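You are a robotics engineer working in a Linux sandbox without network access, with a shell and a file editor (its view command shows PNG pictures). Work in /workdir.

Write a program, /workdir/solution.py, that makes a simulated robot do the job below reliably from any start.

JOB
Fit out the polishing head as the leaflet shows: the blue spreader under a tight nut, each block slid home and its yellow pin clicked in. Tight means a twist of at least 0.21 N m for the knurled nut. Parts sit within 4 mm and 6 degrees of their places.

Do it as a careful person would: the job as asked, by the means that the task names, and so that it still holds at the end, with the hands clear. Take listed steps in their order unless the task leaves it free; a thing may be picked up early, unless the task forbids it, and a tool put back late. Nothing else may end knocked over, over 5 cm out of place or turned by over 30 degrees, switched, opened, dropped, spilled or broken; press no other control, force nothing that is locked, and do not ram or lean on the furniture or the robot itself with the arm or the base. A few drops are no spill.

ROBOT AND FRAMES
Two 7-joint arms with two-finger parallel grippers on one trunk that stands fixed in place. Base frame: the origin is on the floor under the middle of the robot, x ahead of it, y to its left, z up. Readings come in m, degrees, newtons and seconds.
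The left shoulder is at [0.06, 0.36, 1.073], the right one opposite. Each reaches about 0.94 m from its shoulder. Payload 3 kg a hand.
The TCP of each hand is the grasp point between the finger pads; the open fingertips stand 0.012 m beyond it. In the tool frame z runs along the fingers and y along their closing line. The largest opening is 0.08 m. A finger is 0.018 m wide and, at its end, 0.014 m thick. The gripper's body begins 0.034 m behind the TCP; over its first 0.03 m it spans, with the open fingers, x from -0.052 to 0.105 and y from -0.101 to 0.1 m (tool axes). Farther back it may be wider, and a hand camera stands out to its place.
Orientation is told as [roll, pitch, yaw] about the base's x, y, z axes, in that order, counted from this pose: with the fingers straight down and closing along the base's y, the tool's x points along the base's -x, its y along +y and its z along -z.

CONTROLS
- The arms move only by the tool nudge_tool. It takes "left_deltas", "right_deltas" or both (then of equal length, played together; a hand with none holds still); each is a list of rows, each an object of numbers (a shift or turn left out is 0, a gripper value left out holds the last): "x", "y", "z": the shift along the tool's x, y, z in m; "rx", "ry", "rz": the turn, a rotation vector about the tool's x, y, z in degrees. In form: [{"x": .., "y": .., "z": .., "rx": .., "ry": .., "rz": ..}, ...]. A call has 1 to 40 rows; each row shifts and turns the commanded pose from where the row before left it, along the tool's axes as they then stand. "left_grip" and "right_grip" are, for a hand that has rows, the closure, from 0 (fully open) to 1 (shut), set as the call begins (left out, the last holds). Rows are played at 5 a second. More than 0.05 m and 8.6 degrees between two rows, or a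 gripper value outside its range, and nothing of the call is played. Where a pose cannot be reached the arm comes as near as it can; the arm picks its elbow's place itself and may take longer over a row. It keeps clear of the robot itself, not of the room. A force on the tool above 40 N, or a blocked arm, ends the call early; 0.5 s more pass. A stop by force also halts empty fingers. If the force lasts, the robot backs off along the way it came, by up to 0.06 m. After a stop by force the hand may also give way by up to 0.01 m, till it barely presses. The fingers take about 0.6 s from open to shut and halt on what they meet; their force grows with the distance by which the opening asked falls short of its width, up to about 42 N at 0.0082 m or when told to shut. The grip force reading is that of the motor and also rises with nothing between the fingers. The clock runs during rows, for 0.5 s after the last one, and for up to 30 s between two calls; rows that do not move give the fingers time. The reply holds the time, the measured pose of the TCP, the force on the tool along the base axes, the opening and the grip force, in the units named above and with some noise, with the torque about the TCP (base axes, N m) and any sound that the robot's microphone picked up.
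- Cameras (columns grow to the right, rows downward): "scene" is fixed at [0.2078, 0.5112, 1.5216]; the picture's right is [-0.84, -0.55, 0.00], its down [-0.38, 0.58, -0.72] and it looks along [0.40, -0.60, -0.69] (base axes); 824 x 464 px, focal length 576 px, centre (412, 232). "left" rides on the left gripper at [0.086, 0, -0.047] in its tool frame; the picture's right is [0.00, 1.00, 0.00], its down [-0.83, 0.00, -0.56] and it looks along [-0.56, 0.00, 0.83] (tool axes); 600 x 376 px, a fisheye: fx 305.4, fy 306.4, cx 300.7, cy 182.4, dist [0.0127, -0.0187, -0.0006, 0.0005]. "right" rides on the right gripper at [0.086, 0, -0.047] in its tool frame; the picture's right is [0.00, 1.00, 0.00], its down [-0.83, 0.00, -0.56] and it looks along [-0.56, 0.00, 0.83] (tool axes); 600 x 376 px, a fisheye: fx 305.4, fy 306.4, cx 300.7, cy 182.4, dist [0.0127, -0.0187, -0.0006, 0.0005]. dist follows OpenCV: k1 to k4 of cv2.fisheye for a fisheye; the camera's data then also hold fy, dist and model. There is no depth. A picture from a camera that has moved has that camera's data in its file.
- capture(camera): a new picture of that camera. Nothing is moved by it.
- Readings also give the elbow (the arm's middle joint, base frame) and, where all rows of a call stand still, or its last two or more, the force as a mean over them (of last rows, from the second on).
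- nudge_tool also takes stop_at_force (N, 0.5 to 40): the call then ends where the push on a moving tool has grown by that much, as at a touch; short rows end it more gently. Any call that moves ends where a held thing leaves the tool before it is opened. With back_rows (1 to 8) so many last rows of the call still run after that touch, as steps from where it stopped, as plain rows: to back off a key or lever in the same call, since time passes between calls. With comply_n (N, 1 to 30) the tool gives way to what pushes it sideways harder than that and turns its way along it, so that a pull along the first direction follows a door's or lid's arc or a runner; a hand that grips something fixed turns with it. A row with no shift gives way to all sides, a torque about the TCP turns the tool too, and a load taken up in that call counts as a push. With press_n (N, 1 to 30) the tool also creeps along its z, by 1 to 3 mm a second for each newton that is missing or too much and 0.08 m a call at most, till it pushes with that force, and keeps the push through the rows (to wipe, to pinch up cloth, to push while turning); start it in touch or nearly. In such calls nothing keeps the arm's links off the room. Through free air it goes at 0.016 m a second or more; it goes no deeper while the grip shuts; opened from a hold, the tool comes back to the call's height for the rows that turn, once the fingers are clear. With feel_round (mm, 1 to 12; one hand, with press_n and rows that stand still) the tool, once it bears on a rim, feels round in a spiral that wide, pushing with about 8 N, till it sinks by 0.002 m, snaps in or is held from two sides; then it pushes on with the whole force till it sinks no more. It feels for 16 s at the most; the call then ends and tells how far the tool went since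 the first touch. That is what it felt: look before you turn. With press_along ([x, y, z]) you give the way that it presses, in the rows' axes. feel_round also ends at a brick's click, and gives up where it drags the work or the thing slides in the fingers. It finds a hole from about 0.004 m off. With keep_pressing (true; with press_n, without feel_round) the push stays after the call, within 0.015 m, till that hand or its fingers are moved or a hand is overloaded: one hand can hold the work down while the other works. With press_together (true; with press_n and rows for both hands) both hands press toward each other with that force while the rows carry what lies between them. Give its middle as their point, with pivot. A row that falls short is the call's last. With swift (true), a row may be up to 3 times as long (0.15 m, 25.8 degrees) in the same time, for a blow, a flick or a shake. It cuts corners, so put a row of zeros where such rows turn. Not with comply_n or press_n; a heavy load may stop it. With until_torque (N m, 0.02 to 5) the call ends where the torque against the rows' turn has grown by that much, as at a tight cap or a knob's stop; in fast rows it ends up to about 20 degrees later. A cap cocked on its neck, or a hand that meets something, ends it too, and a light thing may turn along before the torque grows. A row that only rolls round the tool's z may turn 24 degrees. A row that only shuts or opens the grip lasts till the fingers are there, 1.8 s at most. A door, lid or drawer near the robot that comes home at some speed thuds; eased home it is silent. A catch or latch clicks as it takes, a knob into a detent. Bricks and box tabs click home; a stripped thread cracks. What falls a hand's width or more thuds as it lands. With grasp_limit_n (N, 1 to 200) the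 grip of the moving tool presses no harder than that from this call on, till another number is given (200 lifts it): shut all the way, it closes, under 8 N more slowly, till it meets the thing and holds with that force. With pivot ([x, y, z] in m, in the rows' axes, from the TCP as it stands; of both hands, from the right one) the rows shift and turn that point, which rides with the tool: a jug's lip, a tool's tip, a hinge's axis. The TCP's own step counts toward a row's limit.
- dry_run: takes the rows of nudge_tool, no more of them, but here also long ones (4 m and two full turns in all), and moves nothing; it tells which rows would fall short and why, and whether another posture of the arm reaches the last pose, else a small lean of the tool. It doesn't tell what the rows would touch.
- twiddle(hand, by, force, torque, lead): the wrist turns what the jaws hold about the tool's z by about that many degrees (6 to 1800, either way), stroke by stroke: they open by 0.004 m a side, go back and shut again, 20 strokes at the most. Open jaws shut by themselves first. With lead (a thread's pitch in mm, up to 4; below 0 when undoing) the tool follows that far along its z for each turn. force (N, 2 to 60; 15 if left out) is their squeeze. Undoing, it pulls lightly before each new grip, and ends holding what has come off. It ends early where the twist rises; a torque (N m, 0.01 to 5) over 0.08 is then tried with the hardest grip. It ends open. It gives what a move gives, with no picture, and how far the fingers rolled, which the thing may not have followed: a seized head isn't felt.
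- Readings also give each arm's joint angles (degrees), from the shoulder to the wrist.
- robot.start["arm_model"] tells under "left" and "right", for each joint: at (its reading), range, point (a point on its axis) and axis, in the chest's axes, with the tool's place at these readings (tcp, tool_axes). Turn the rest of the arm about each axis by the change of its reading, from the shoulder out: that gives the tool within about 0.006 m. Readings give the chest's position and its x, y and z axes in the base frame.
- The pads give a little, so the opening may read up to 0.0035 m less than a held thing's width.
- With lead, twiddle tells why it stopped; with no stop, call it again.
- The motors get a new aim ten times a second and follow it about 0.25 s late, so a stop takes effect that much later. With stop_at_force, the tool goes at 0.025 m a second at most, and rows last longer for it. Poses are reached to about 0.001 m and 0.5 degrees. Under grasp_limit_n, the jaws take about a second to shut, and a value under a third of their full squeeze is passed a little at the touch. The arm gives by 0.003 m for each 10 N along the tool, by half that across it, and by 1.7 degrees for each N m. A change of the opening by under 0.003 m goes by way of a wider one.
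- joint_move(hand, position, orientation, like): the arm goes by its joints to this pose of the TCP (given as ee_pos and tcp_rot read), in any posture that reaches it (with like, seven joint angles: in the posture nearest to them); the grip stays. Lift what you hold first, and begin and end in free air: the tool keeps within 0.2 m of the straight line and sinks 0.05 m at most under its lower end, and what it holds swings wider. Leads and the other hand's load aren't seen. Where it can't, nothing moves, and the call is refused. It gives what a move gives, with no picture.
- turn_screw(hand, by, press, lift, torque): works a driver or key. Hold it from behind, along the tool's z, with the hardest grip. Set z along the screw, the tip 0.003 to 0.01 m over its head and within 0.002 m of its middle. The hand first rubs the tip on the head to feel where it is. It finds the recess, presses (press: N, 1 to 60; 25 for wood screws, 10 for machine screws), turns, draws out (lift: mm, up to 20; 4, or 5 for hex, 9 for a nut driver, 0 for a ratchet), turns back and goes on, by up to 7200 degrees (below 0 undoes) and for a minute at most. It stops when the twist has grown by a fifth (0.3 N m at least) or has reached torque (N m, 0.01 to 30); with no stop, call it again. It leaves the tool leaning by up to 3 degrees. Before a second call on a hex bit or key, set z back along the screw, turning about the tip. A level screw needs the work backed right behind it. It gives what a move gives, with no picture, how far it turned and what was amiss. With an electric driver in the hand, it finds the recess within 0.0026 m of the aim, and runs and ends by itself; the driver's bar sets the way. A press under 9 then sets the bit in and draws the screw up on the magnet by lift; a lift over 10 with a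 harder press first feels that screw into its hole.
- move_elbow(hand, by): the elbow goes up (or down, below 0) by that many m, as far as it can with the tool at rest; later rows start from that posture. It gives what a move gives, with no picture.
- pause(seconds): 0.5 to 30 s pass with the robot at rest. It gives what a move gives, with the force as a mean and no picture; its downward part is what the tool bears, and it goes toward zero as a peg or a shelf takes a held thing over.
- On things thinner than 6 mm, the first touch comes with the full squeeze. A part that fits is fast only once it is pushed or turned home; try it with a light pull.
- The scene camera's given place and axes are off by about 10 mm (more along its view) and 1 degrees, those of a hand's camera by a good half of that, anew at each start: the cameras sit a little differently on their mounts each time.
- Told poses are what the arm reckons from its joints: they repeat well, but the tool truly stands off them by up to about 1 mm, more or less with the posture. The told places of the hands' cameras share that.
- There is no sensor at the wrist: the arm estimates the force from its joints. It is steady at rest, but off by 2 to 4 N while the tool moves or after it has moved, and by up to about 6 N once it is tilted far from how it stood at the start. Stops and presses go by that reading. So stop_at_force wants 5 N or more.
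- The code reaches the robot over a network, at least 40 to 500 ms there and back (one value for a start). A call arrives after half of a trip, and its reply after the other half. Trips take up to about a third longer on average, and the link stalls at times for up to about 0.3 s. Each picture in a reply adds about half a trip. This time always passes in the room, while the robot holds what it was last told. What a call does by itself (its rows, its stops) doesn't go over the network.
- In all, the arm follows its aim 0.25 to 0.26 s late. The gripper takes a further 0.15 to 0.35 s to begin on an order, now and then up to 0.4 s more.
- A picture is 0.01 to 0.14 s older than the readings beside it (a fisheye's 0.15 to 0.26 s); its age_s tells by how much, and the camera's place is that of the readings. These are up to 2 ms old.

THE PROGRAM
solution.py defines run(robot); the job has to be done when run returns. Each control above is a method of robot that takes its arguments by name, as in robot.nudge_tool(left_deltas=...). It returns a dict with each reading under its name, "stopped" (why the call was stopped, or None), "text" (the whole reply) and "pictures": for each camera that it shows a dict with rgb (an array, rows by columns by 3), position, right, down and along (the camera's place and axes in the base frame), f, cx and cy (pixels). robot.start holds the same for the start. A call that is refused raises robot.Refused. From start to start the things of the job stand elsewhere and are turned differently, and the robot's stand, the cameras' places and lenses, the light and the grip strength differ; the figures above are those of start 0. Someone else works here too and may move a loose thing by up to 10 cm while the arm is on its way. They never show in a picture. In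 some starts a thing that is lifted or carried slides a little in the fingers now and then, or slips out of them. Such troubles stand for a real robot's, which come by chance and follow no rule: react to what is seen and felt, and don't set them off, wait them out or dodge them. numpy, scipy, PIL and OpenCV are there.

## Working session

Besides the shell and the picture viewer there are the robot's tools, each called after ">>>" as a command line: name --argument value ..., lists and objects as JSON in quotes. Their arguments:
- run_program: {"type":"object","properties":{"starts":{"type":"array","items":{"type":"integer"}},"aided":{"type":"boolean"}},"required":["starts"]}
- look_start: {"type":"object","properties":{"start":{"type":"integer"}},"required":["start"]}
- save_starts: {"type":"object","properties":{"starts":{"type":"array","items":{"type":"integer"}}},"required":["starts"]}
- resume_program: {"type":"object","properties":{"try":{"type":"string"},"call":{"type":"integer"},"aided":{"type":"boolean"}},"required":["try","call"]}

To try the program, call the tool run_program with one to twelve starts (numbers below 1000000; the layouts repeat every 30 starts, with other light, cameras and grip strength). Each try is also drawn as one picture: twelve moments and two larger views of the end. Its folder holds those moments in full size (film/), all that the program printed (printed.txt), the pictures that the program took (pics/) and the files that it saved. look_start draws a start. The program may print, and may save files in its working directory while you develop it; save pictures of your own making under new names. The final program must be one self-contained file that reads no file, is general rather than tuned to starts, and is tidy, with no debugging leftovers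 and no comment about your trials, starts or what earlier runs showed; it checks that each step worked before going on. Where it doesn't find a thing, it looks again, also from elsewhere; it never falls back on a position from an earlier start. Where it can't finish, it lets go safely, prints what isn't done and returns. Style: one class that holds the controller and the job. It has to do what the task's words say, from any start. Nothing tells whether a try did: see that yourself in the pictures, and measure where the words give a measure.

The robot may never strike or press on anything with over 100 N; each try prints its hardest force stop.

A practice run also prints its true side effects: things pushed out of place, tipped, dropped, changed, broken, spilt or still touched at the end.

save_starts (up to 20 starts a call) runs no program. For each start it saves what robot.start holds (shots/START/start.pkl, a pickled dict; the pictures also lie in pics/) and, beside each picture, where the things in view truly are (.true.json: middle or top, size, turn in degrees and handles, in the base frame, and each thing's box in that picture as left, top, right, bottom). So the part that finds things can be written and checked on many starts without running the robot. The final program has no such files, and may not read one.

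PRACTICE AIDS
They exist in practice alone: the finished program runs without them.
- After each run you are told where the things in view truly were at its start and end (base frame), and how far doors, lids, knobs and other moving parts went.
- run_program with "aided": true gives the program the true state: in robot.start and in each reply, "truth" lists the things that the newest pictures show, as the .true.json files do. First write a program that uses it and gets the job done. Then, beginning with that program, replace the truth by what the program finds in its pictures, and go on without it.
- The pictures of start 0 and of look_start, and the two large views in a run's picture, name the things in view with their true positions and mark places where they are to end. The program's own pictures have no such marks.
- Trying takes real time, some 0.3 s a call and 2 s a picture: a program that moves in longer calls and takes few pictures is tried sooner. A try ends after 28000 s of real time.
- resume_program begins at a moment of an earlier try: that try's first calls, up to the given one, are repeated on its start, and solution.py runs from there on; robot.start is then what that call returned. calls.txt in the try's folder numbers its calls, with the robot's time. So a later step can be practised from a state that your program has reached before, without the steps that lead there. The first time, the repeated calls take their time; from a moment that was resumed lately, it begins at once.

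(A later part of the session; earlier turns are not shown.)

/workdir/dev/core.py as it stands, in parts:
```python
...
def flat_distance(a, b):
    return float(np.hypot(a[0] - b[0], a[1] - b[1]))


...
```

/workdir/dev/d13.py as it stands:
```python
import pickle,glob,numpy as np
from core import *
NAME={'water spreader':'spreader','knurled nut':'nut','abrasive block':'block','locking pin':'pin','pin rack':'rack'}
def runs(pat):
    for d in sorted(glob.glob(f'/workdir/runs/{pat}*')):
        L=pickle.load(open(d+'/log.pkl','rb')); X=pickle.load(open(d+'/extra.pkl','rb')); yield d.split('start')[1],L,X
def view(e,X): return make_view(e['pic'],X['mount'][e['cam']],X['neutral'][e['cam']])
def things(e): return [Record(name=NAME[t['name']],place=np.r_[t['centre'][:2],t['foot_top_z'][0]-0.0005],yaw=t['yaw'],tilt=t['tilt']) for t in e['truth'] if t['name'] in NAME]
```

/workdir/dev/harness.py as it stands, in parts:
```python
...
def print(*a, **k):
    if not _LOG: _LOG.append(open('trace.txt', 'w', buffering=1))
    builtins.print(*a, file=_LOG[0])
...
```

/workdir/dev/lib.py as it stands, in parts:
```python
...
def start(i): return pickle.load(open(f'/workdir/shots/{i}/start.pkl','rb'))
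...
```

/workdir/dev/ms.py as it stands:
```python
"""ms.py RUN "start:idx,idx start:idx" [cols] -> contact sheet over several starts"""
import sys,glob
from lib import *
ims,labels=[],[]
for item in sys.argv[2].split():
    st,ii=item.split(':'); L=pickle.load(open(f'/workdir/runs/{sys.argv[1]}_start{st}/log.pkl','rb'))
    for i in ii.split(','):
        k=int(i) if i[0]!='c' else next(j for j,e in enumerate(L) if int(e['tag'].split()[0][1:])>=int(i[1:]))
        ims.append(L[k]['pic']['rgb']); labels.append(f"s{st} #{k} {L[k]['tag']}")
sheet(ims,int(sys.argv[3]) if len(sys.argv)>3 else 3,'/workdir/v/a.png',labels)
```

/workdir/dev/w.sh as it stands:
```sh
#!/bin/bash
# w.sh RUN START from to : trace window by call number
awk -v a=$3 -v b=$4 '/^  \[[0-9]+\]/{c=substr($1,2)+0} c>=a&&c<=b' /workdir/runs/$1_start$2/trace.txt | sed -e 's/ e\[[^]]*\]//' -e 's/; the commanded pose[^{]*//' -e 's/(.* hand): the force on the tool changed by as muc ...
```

```bash
cd /workdir/dev; ./w.sh 014 69 56 97 190 | grep -v "pause"; echo; ./w.sh 014 46 308 324 200 | grep -v "pause"; echo; ./w.sh 014 47 236 244 200 | grep -v pause
```

```text
  [56] r {2 grip: 0.35} t95.2 [0.795 -0.125 0.7828] [-0.1 -0.2 44.5] F[-1.3 -0.1 0.6] Tz-0.11 w0.0519 q[12 64 9 61 -10 56 -23]  
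  [57] r {5} t96.8 [0.7947 -0.1249 0.8226] [-0.1 -0.2 44.5] F[-0.8 -1.5 0.1] Tz-0.14 w0.0519 q[12 60 10 63 -10 58 -23]  
  [59] pic#15 right
< head_error = [0.0001 0.0002 0.    ]
< check = (<seat spreader [ 0.7947 -0.1236  0.7689] s0.87> [ 0.7946 -0.1245  0.7689] 1.0000)
> pick <nut@[0.8288 0.002  0.7199] y0 t0 left lean35 hold 0.006,0.019 sw0.000 w0.03 cost90 yaws 105>-80 seat [0.5945 0.0553 0.7199] final=False>
  [60] r {8} t102.7 [0.7659 -0.1341 0.9201] [-0.1 -0.2 44.5] F[-1.3 0.7 -0.2] Tz-0.09 w0.0519 q[10 44 11 76 -9 60 -22]  
  [61] joint r {} t105.9 [0.3902 -0.3603 1.0526] [0.2 -0.1 0.1] F[0.1 -1.2 0.0] Tz-0.03 w0.0519 q[0 -39 0 158 0 61 0]  
  [62] l {21 grip: 0.475} t110.7 [0.828 0.0083 0.7892] [-0.1 35.0 105.2] F[-0.9 -0.7 1.1] Tz0.17 w0.042 q[11 74 20 50 18 40 106]  
  [64] pic#16 left
    measure <nut@[0.8283 0.0018 0.7199] y0.0 t0 s1.00>
  [65] l {2} t113.4 [0.8272 0.0079 0.7741] [-0.1 35.0 105.1] F[1.0 -0.1 3.5] Tz-0.02 w0.042 q[12 77 20 48 18 39 106]  
  [66] l {8 stop_at_force: 7.0} t115.6 [0.8272 0.0076 0.7408] [-0.1 35.0 105.1] F[-0.6 -0.8 2.5] Tz0.14 w0.042 q[13 84 19 40 18 41 106]  
  [68] pic#17 left
    measure <nut@[0.8283 0.0018 0.7198] y0.0 t0 s1.00>
  [69] l {2} t118.0 [0.827 0.008 0.7389] [-0.1 35.0 104.6] F[0.3 -1.6 2.7] Tz0.06 w0.042 q[13 84 19 39 18 41 105]  
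  [70] l {2 grip: 1.0} t119.4 [0.827 0.0081 0.7389] [-0.1 35.0 104.6] F[-0.2 -0.9 3.1] Tz0.06 w0.0284 q[13 84 19 39 18 41 105]  
  [72] pic#18 left
    sag -0.0006
  [73] l {7} t122.8 [0.8268 0.0083 0.7622] [-0.1 35.0 104.6] F[0.2 -1.4 -0.3] Tz0.06 w0.0284 q[12 79 19 46 18 40 105]  
< pick = True
> set_down <nut@[0.8283 0.0018 0.7199] y0 t0 left lean35 hold 0.006,0.019 sw0.000 w0.03 cost90 yaws 105>-80 seat [0.5945 0.0553 0.7199] final=False>
  [74] l {36} t126.5 [0.7144 0.0362 0.8536] [-0.4 33.6 37.6] F[1.6 -1.2 1.9] Tz0.01 w0.0 q[5 66 28 52 3 83 58] STOP:row 16 (left hand): the held thing left the tool{'heard': 'thud'}
! bring: RuntimeError('the left arm was stopped: row 16 (left hand): the held thing left the tool
! set_down: RuntimeError('the left arm was stopped: row 16 (left hand): the held thing left the tool
Trouble: the left arm was stopped: row 16 (left hand): the held thing left the tool
> recover <nut@[0.8283 0.0018 0.7199] y0 t0 left lean35 hold 0.006,0.019 sw0.000 w0.03 cost90 yaws 105>-80 seat [0.5945 0.0553 0.7199] final=False>
  [75] l {2 grip: 0.9} t128.2 [0.715 0.0377 0.8534] [-0.3 33.5 37.8] F[0.9 1.3 0.5] Tz0.04 w0.0081 q[5 66 28 52 3 83 58]  
  [76] l {1} t129.1 [0.7149 0.0378 0.8598] [-0.3 33.5 37.8] F[-0.1 -1.0 0.8] Tz0.11 w0.0081 q[5 66 28 52 3 83 58]  
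  [77] l {13 grip: 0.0} t132.3 [0.694 0.1358 0.9617] [0.1 20.1 -19.5] F[1.4 0.3 0.4] Tz0.09 w0.08 q[1 46 28 69 -18 90 9]  
  [79] pic#19 left
> pick <nut@[0.7562 0.0164 0.7199] y0 t0 right lean0 hold 0.000,0.016 sw0.000 w0.03 cost38 yaws 65>185 seat [ 0.7945 -0.1247  0.7779] final=True>
  [80] joint l {} t137.0 [0.3599 0.6199 1.0531] [0.0 -0.1 40.9] F[0.2 1.0 2.2] Tz0.06 w0.08 q[-40 -25 -1 147 -1 58 0]  
  [81] r {21 grip: 0.475} t141.8 [0.7571 0.0159 0.7855] [-0.1 -0.1 65.0] F[0.3 0.8 -1.1] Tz-0.14 w0.0418 q[23 72 12 47 -12 62 -33]  
  [83] pic#20 right
    measure <nut@[0.7559 0.0177 0.7199] y0.0 t0 s1.00>
  [84] r {2} t144.4 [0.7562 0.0177 0.7711] [-0.1 -0.1 65.0] F[-1.2 0.1 0.5] Tz-0.12 w0.0418 q[23 73 11 45 -12 62 -33]  
  [85] r {8 stop_at_force: 7.0} t146.7 [0.7559 0.0174 0.7377] [-0.1 -0.1 65.0] F[-0.7 0.9 -0.8] Tz-0.11 w0.0418 q[24 79 11 39 -12 62 -33]  
  [87] pic#21 right
    measure <nut@[0.7558 0.0175 0.7199] y0.0 t0 s0.99>
  [88] r {2} t149.1 [0.7562 0.0176 0.7359] [-0.1 -0.1 65.0] F[-0.6 1.7 -0.2] Tz-0.15 w0.0418 q[24 80 11 39 -12 62 -33]  
  [89] r {2 grip: 1.0} t150.7 [0.7567 0.0176 0.7356] [0.2 -0.1 65.0] F[-0.8 1.0 -1.1] Tz-0.23 w0.0287 q[24 81 11 37 -12 63 -34]  
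  [91] pic#22 right
    sag 0.0000
  [92] r {7} t154.1 [0.7573 0.0175 0.7584] [0.2 -0.1 65.0] F[0.0 -0.6 -0.7] Tz-0.16 w0.0287 q[24 76 11 42 -12 63 -33]  
< pick = True
> fit_nut <nut@[0.7558 0.0175 0.7199] y0 t0 right lean0 hold 0.000,0.016 sw0.000 w0.03 cost38 yaws 65>185 seat [ 0.7945 -0.1247  0.7779] final=True>
  [93] r {23} t156.1 [0.7615 -0.0024 0.8502] [-0.1 0.2 82.3] F[-0.5 -1.0 0.2] Tz-0.08 w0.0 q[20 63 14 53 -14 65 -50] STOP:row 7 (right hand): the held thing left the tool
! bring: RuntimeError('the right arm was stopped: row 7 (right hand): the held thing left the tool
! fit_nut: RuntimeError('the right arm was stopped: row 7 (right hand): the held thing left the tool
Trouble: the right arm was stopped: row 7 (right hand): the held thing left the tool
> recover <nut@[0.7558 0.0175 0.7199] y0 t0 right lean0 hold 0.000,0.016 sw0.000 w0.03 cost38 yaws 65>185 seat [ 0.7945 -0.1247  0.7779] final=True>
  [94] r {2 grip: 0.9} t157.6 [0.7607 -0.0019 0.8503] [-0.1 0.1 82.3] F[-0.6 -0.3 -0.9] Tz-0.19 w0.0081 q[20 63 14 54 -14 65 -50]  
  [95] r {1} t158.4 [0.7607 -0.0022 0.8592] [-0.1 0.1 82.3] F[-1.2 -0.3 -1.5] Tz-0.23 w0.0081 q[19 62 14 54 -14 66 -50]  
  [96] r {7} t160.5 [0.7347 -0.0159 0.9201] [-0.1 0.1 82.3] F[-1.3 -1.5 0.1] Tz-0.23 w0.0081 q[17 49 16 69 -13 64 -49]  
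  [97] joint r {} t163.8 [0.3896 -0.3599 1.0528] [0.2 0.0 -0.1] F[-0.7 -1.0 0.5] Tz-0.25 w0.0081 q[0 -39 0 158 0 62 0]  

  [308] r {2 grip: 1.0} t533.2 [0.618 -0.2278 0.7608] [0.0 0.0 40.0] F[-2.2 -0.2 -1.0] Tz0.02 w0.015 q[7 36 6 120 -8 25 -21]  
  [310] pic#60 right
    sag 0.0020
  [311] r {7} t536.5 [0.6181 -0.2278 0.7835] [0.0 0.0 40.0] F[-4.0 -0.2 -1.8] Tz0.01 w0.015 q[6 33 6 121 -8 27 -21]  
< pick = True
> fit_pin <pin@[ 0.618  -0.2273  0.7288] y0 t0 right lean0 hold 0.000,0.032 sw0.000 w0.016 cost2 yaws 40>-45 seat [ 0.7293 -0.1581  0.7508] final=True>
  [312] r {16} t540.3 [0.7298 -0.1578 0.8116] [0.1 0.1 -44.5] F[-2.2 0.6 0.0] Tz0.0 w0.015 q[22 46 -6 90 7 45 57]  
  [314] pic#61 right
    sag 0.0010
< head_error = [ 0.0001 -0.0003  0.    ]
  [315] r {2} t542.5 [0.7289 -0.1586 0.7998] [0.1 0.1 -45.0] F[-1.9 0.7 -0.2] Tz-0.03 w0.015 q[22 47 -6 90 7 44 58]  
< bring = ([ 0.7291 -0.1582  0.7828] -44.8813 0.0000)
  [316] r {9 stop_at_force: 6.0} t544.8 [0.7293 -0.1588 0.7886] [0.1 0.1 -45.0] F[-0.5 0.5 0.1] Tz0.01 w0.015 q[22 48 -6 89 7 43 58] STOP:row 8 force
  [317] r {5 press_n: 20.0 feel_round: 3.0} t548.6 [0.7293 -0.1591 0.7827] [0.2 0.4 -44.8] F[-1.6 2.0 -0.6] Tz0.11 w0.015 q[22 49 -6 89 7 42 57] STOP:row 5 (right hand): it sank and bears again or is 
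  [318] r {2 grip: 0.725} t549.6 [0.7294 -0.1589 0.7816] [0.1 0.4 -44.8] F[-1.6 2.2 2.1] Tz0.1 w0.022 q[22 49 -6 89 7 42 57] STOP:row 1 (right hand): the force on the tool passed its limit at 40 N (th
  [319] r {5} t551.2 [0.7287 -0.1586 0.8218] [0.1 0.4 -44.9] F[-0.7 1.4 0.0] Tz0.07 w0.023 q[22 45 -6 90 7 46 58]  
  [321] pic#62 right
< head_error = [ 0.     -0.0003  0.    ]
< check = (<seat pin [ 0.7299 -0.1585  0.7508] s1.00> [ 0.7293 -0.1584  0.7508] 1.0000)
> pick <pin@[ 0.6218 -0.2674  0.7288] y0 t0 right lean0 hold 0.000,0.032 sw0.000 w0.016 cost1 yaws 10>45 seat [ 0.7296 -0.291   0.7508] final=True>
  [322] r {15 grip: 0.65} t556.1 [0.6214 -0.2678 0.8118] [-0.2 0.2 9.9] F[-1.9 0.6 -1.1] Tz0.1 w0.028 q[8 28 1 123 -2 30 1]  
  [324] pic#63 right
    measure <pin@[ 0.6218 -0.2675  0.7288] y0.0 t0 s1.00>

  [236] r {2 grip: 1.0} t459.9 [0.4116 -0.0642 0.7606] [0.0 0.0 39.9] F[-0.5 3.4 -1.2] Tz0.07 w0.015 q[14 27 20 141 -35 16 26]  
  [238] pic#44 right
    sag 0.0028
  [239] r {7} t464.3 [0.4114 -0.0637 0.7831] [0.0 0.0 39.9] F[0.0 3.4 0.0] Tz-0.15 w0.015 q[11 24 24 142 -31 18 23]  
< pick = True
> fit_pin <pin@[ 0.4115 -0.0642  0.7287] y0 t0 right lean0 hold 0.000,0.032 sw0.000 w0.016 cost4 yaws 40>225 seat [0.6614 0.0409 0.7507] final=True>
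  [240] r {34} t469.8 [0.5783 0.0065 0.8495] [0.1 -0.2 164.0] F[0.1 4.2 0.1] Tz-0.05 w0.0 q[-8 45 48 105 -43 50 -103] STOP:row 24 (right hand): the held thing left the tool
! bring: RuntimeError('the right arm was stopped: row 24 (right hand): the held thing left the tool
! fit_pin: RuntimeError('the right arm was stopped: row 24 (right hand): the held thing left the tool
Trouble: the right arm was stopped: row 24 (right hand): the held thing left the tool
> recover <pin@[ 0.4115 -0.0642  0.7287] y0 t0 right lean0 hold 0.000,0.032 sw0.000 w0.016 cost4 yaws 40>225 seat [0.6614 0.0409 0.7507] final=True>
  [241] r {2 grip: 0.9} t471.4 [0.5782 0.0068 0.8498] [0.1 -0.3 163.9] F[-0.1 4.0 0.0] Tz-0.03 w0.0082 q[-8 45 48 105 -43 50 -103]  
  [242] r {1} t472.6 [0.578 0.0068 0.8596] [0.1 -0.2 163.9] F[-0.4 3.7 -1.6] Tz-0.18 w0.0082 q[-8 44 49 106 -42 51 -103]  
  [243] r {7} t474.9 [0.5783 0.0066 0.9198] [0.1 -0.3 163.9] F[-0.1 1.8 -1.2] Tz-0.04 w0.0082 q[-12 38 53 105 -37 56 -106]  
  [244] joint r {} t478.4 [0.3899 -0.3602 1.0537] [0.1 0.0 0.2] F[-1.0 2.4 0.4] Tz-0.02 w0.0082 q[0 -39 0 157 0 62 0]  
```

```bash
cd /workdir/dev; cat > t29.py <<'E'
"""where dropped things landed"""
from d13 import *
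import re,sys
for st,L,X in runs(sys.argv[1]):
    tr=open(glob.glob(f'/workdir/runs/{sys.argv[1]}_start{st}')[0]+'/trace.txt').read()
    for m in re.finditer(r'\[(\d+)\] nudge (\w) .*?t([\d.]+) \[([^\]]*)\].*row (\d+).*left the tool',tr):
        c=int(m[1]); pk=re.findall(r'> pick <(\w+)@\[([^\]]*)\]',tr[:m.start()])[-1]
        before=[e for e in L if int(e['tag'].split()[0][1:])<c]; after=[e for e in L if int(e['tag'].split()[0][1:])>c][:8]
        known=[t for e in before for t in things(e) if t.name==pk[0]]
        new={}
        for e in after:
            for t in e['truth']:
                if NAME.get(t['name'])==pk[0] and not any(flat_distance(t['centre'],k.place)<0.004 and abs(t['tilt']-k.tilt)<5 for k in known): new[tuple(t['centre'])]=(t['tilt'],t['foot_top_z'])
        print(st,'c',c,'row',m[5],pk[0],'from',np.round(np.array(pk[1].split(),float)-X['head'],3)[:2],'stop',np.round(np.array(m[4].split(','),float)-X['head'],3),'->',[(np.round(np.array(k)-X['head'],3).tolist(),v) for k,v in list(new.items())[:1]])
E
python3 t29.py 014; python3 t29.py 013;  python3 ms.py 014 "69:c88,c99,c101,c103 47:c243,c246" 3
```

```text
31 c 52 row 2 spreader from [-0.115  0.347] stop [-0.18   0.221 -0.015] -> [([-0.001, -0.0, 0.042], (0, [0.802, 0.811]))]
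31 c 95 row 12 nut from [-0.021  0.396] stop [-0.18   0.199  0.006] -> [([-0.126, 0.267, -0.036], (0, [0.72, 0.736]))]
34 c 215 row 7 block from [-0.192  0.128] stop [-0.192  0.127  0.008] -> [([-0.07, 0.07, 0.042], (0, [0.787, 0.824]))]
47 c 240 row 24 pin from [-0.182 -0.038] stop [-0.017  0.032  0.086] -> [([-0.053, 0.018, 0.027], (0, [0.773, 0.809]))]
54 c 197 row 15 block from [-0.083  0.217] stop [-0.075  0.129  0.085] -> [([-0.079, 0.163, -0.025], (0, [0.72, 0.756]))]
69 c 74 row 16 nut from [0.034 0.127] stop [-0.08   0.161  0.09 ] -> [([-0.038, 0.142, -0.036], (0, [0.72, 0.736]))]
69 c 93 row 7 nut from [-0.038  0.141] stop [-0.033  0.122  0.086] -> [([0.133, 0.037, -0.029], (90, [0.715, 0.755]))]
0 c 42 row 10 spreader from [-0.163  0.187] stop [-0.163  0.187  0.019] -> []
18 c 112 row 7 block from [-0.115  0.114] stop [-0.099  0.111  0.086] -> [([-0.12, 0.11, -0.025], (0, [0.72, 0.756]))]
18 c 157 row 13 block from [-0.206  0.214] stop [-0.001  0.007  0.086] -> [([-0.098, 0.107, -0.025], (0, [0.72, 0.756]))]
3 c 111 row 10 block from [-0.176  0.298] stop [-0.115  0.241  0.086] -> [([-0.158, 0.28, -0.026], (0, [0.72, 0.756]))]
```

View /workdir/v/a.png

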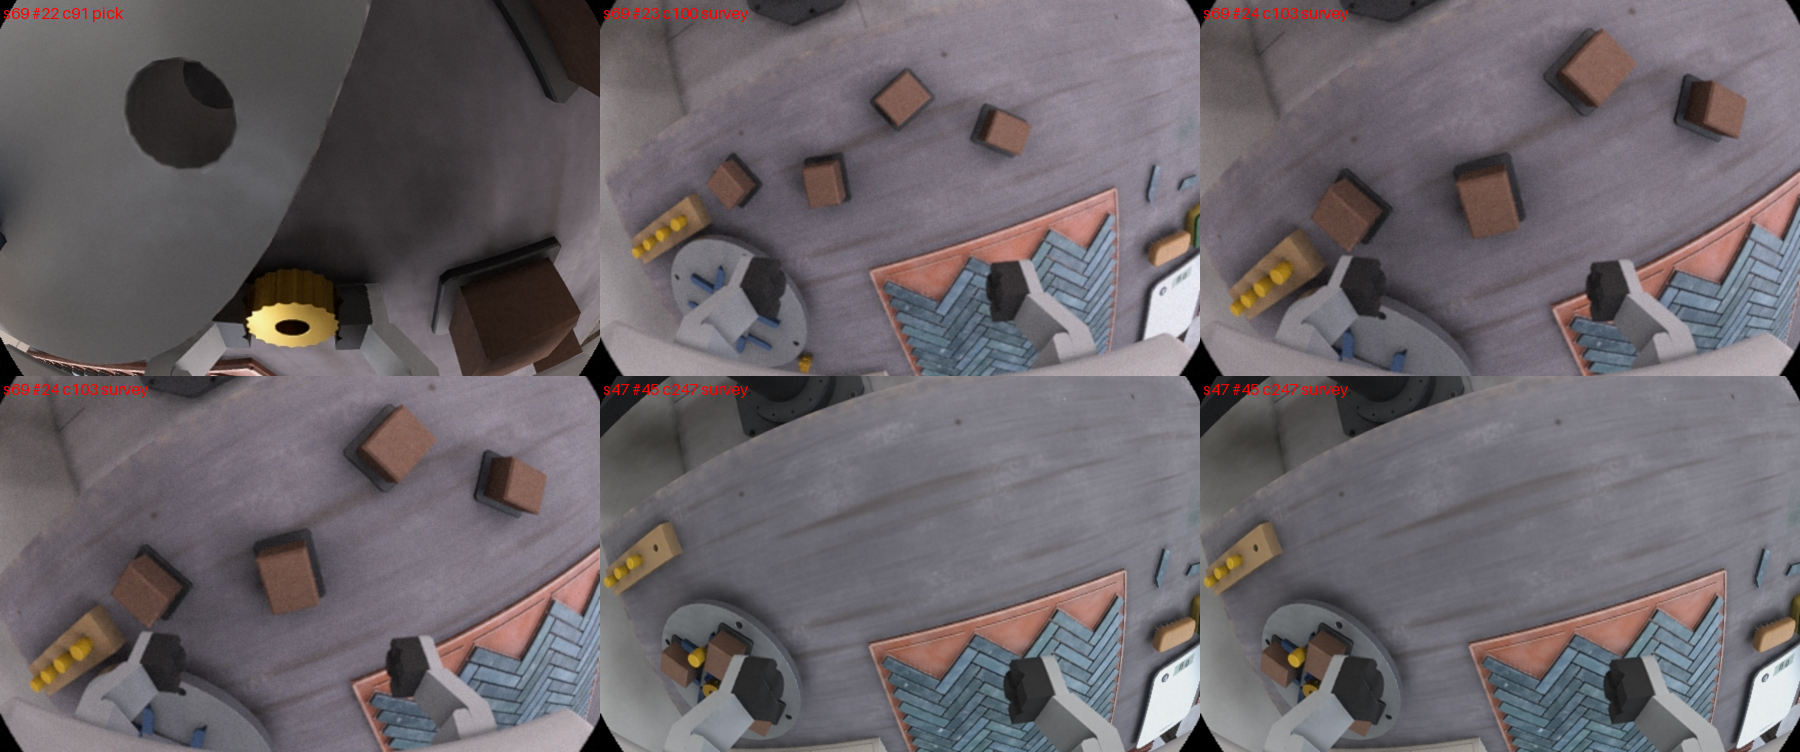

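```bash
cd /workdir/dev; ./w.sh 014 31 44 54 170 | grep -v "pause"; echo; ./w.sh 014 34 211 216 170 | grep -v pause; for s in 46 56 43 34 45 31 42 47 54; do echo "s$s: $(grep -A1 -E 'until_torque: 0.28|until_torque: 0.3\}.*STOP|grip: 0.5\}|tighten' /workdir/runs/014_start$s/trace.txt | awk '/until_torque: 0.3\}.*STOP/{match($0,/in row [0-9]+/); printf "F%s ", substr($0,RSTART+7,RLENGTH-7)} /until_torque: 0.28/{match($0,/Tz[-0-9.]+/); tz=substr($0,RSTART+2,RLENGTH-2); r="-"; if (match($0,/in row [0-9]+/)) r=substr($0,RSTART+7,RLENGTH-7); printf "S%s(%s) ", r, tz} /deltas: 4\} /{match($0,/Tz[-0-9.]+/); printf "x(%s) ", substr($0,RSTART+2,RLENGTH-2)} /tighten =/{printf "%s | ", $4}')"; done
```

```text
  [44] l {2} t79.7 [0.6802 0.2216 0.7341] [0.0 -0.1 -12.5] F[0.4 -0.7 1.5] Tz0.0 w0.0579 q[1 47 12 104 -17 31 11]  
  [45] l {2 grip: 1.0} t81.7 [0.6801 0.2217 0.7337] [0.0 0.0 -12.0] F[0.2 -0.3 1.8] Tz-0.01 w0.045 q[1 47 12 104 -17 31 11]  
  [47] pic#13 left
    sag 0.0000
  [48] l {7} t85.4 [0.6806 0.2213 0.7568] [0.0 0.0 -12.0] F[0.0 -1.1 -0.3] Tz-0.27 w0.045 q[0 44 12 105 -16 33 11]  
< pick = True
> set_down <spreader@[0.6802 0.2215 0.7202] y-12 t0 left lean0 hold 0.000,0.013 sw0.000 w0.046 cost0 yaws -12>-45 seat [0.6157 0.095  0.7199] final=False>
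  [49] l {12} t88.5 [0.6155 0.0957 0.7614] [0.0 -0.1 -44.8] F[-0.3 -0.4 1.3] Tz0.02 w0.045 q[6 42 19 110 -25 32 -3]  
  [51] pic#14 left
    sag 0.0001
  [52] l {2} t92.0 [0.6158 0.0959 0.7492] [-0.1 0.1 -45.1] F[0.7 1.0 -0.2] Tz0.08 w0.0 q[6 44 19 109 -25 31 -3] STOP:row 2 (left hand): the held thing left the tool
! bring: RuntimeError('the left arm was stopped: row 2 (left hand): the held thing left the tool
! set_down: RuntimeError('the left arm was stopped: row 2 (left hand): the held thing left the tool
Trouble: the left arm was stopped: row 2 (left hand): the held thing left the tool
> recover <spreader@[0.6802 0.2215 0.7202] y-12 t0 left lean0 hold 0.000,0.013 sw0.000 w0.046 cost0 yaws -12>-45 seat [0.6157 0.095  0.7199] final=False>
  [53] l {2 grip: 0.9} t93.5 [0.6158 0.0959 0.7491] [-0.1 0.1 -45.1] F[0.1 0.8 -0.4] Tz0.06 w0.0081 q[6 44 19 109 -25 31 -3]  
  [54] l {10} t96.2 [0.6154 0.0954 0.8597] [-0.1 0.0 -45.1] F[-0.4 -0.3 -0.5] Tz-0.11 w0.0081 q[2 31 24 112 -19 41 -7]  

  [211] r {2} t436.3 [0.603 0.0519 0.7485] [0.0 0.1 30.4] F[0.5 0.0 -1.1] Tz0.31 w0.0456 q[36 50 2 92 -2 37 8]  
  [212] r {2 grip: 1.0} t438.6 [0.6034 0.052 0.7487] [-0.2 -0.2 30.4] F[-0.6 0.1 -1.6] Tz0.24 w0.0336 q[36 50 2 93 -2 37 8]  
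  [214] pic#38 right
    sag 0.0020
  [215] r {7} t443.8 [0.6038 0.052 0.7719] [-0.1 -0.2 30.4] F[-1.0 -0.3 -2.2] Tz-0.18 w0.0 q[36 47 2 94 -2 39 8] STOP:row 7 (right hand): the held thing left the tool
! pick: RuntimeError('the right arm was stopped: row 7 (right hand): the held thing left the tool
Trouble: the right arm was stopped: row 7 (right hand): the held thing left the tool
> recover <block@[0.6031 0.0523 0.7197] y211 t0 right lean0 hold 0.000,0.029 sw0.000 w0.034 cost2 yaws 31>-45 seat [ 0.7554 -0.0348  0.7637] final=True>
  [216] r {2 grip: 0.9} t445.5 [0.6038 0.0519 0.7719] [-0.1 -0.2 30.4] F[-1.1 0.5 -2.1] Tz-0.16 w0.0079 q[36 47 2 94 -2 39 8]  
s46: S-(0.09) False | F5 S9(-0.09) x(0.29) S3(-0.07) x(0.15) True | 
s56: S-(0.13) False | F4 S7(-0.1) x(0.27) S8(0.14) x(0.45) True | 
s43: S-(-0.06) False | S-(-0.06) False | S-(-0.06) False | S4(-0.01) x(0.27) S5(0.13) x(0.14) True | 
s34: S-(0.3) False | F5 S2(0.0) x(0.36) S2(0.15) x(0.55) True | 
s45: S-(0.14) False | S-(-0.03) False | S3(0.17) x(0.34) S3(0.01) x(0.13) True | 
s31: S-(0.05) False | S-(-0.08) False | F12 S8(-0.27) x(0.38) S2(-0.32) x(-0.18) True | 
s42: S-(-0.05) False | S7(-0.07) x(-0.05) S6(0.03) x(0.24) True | 
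s47: S-(0.1) False | F7 S8(0.04) x(0.25) S2(-0.17) x(0.01) True | 
s54: F4 S-(0.14) False | F10 S-(-0.03) False | F7 S-(0.18) False | F6 S7(-0.05) x(0.08) S8(0.17) x(0.31) True | 
```

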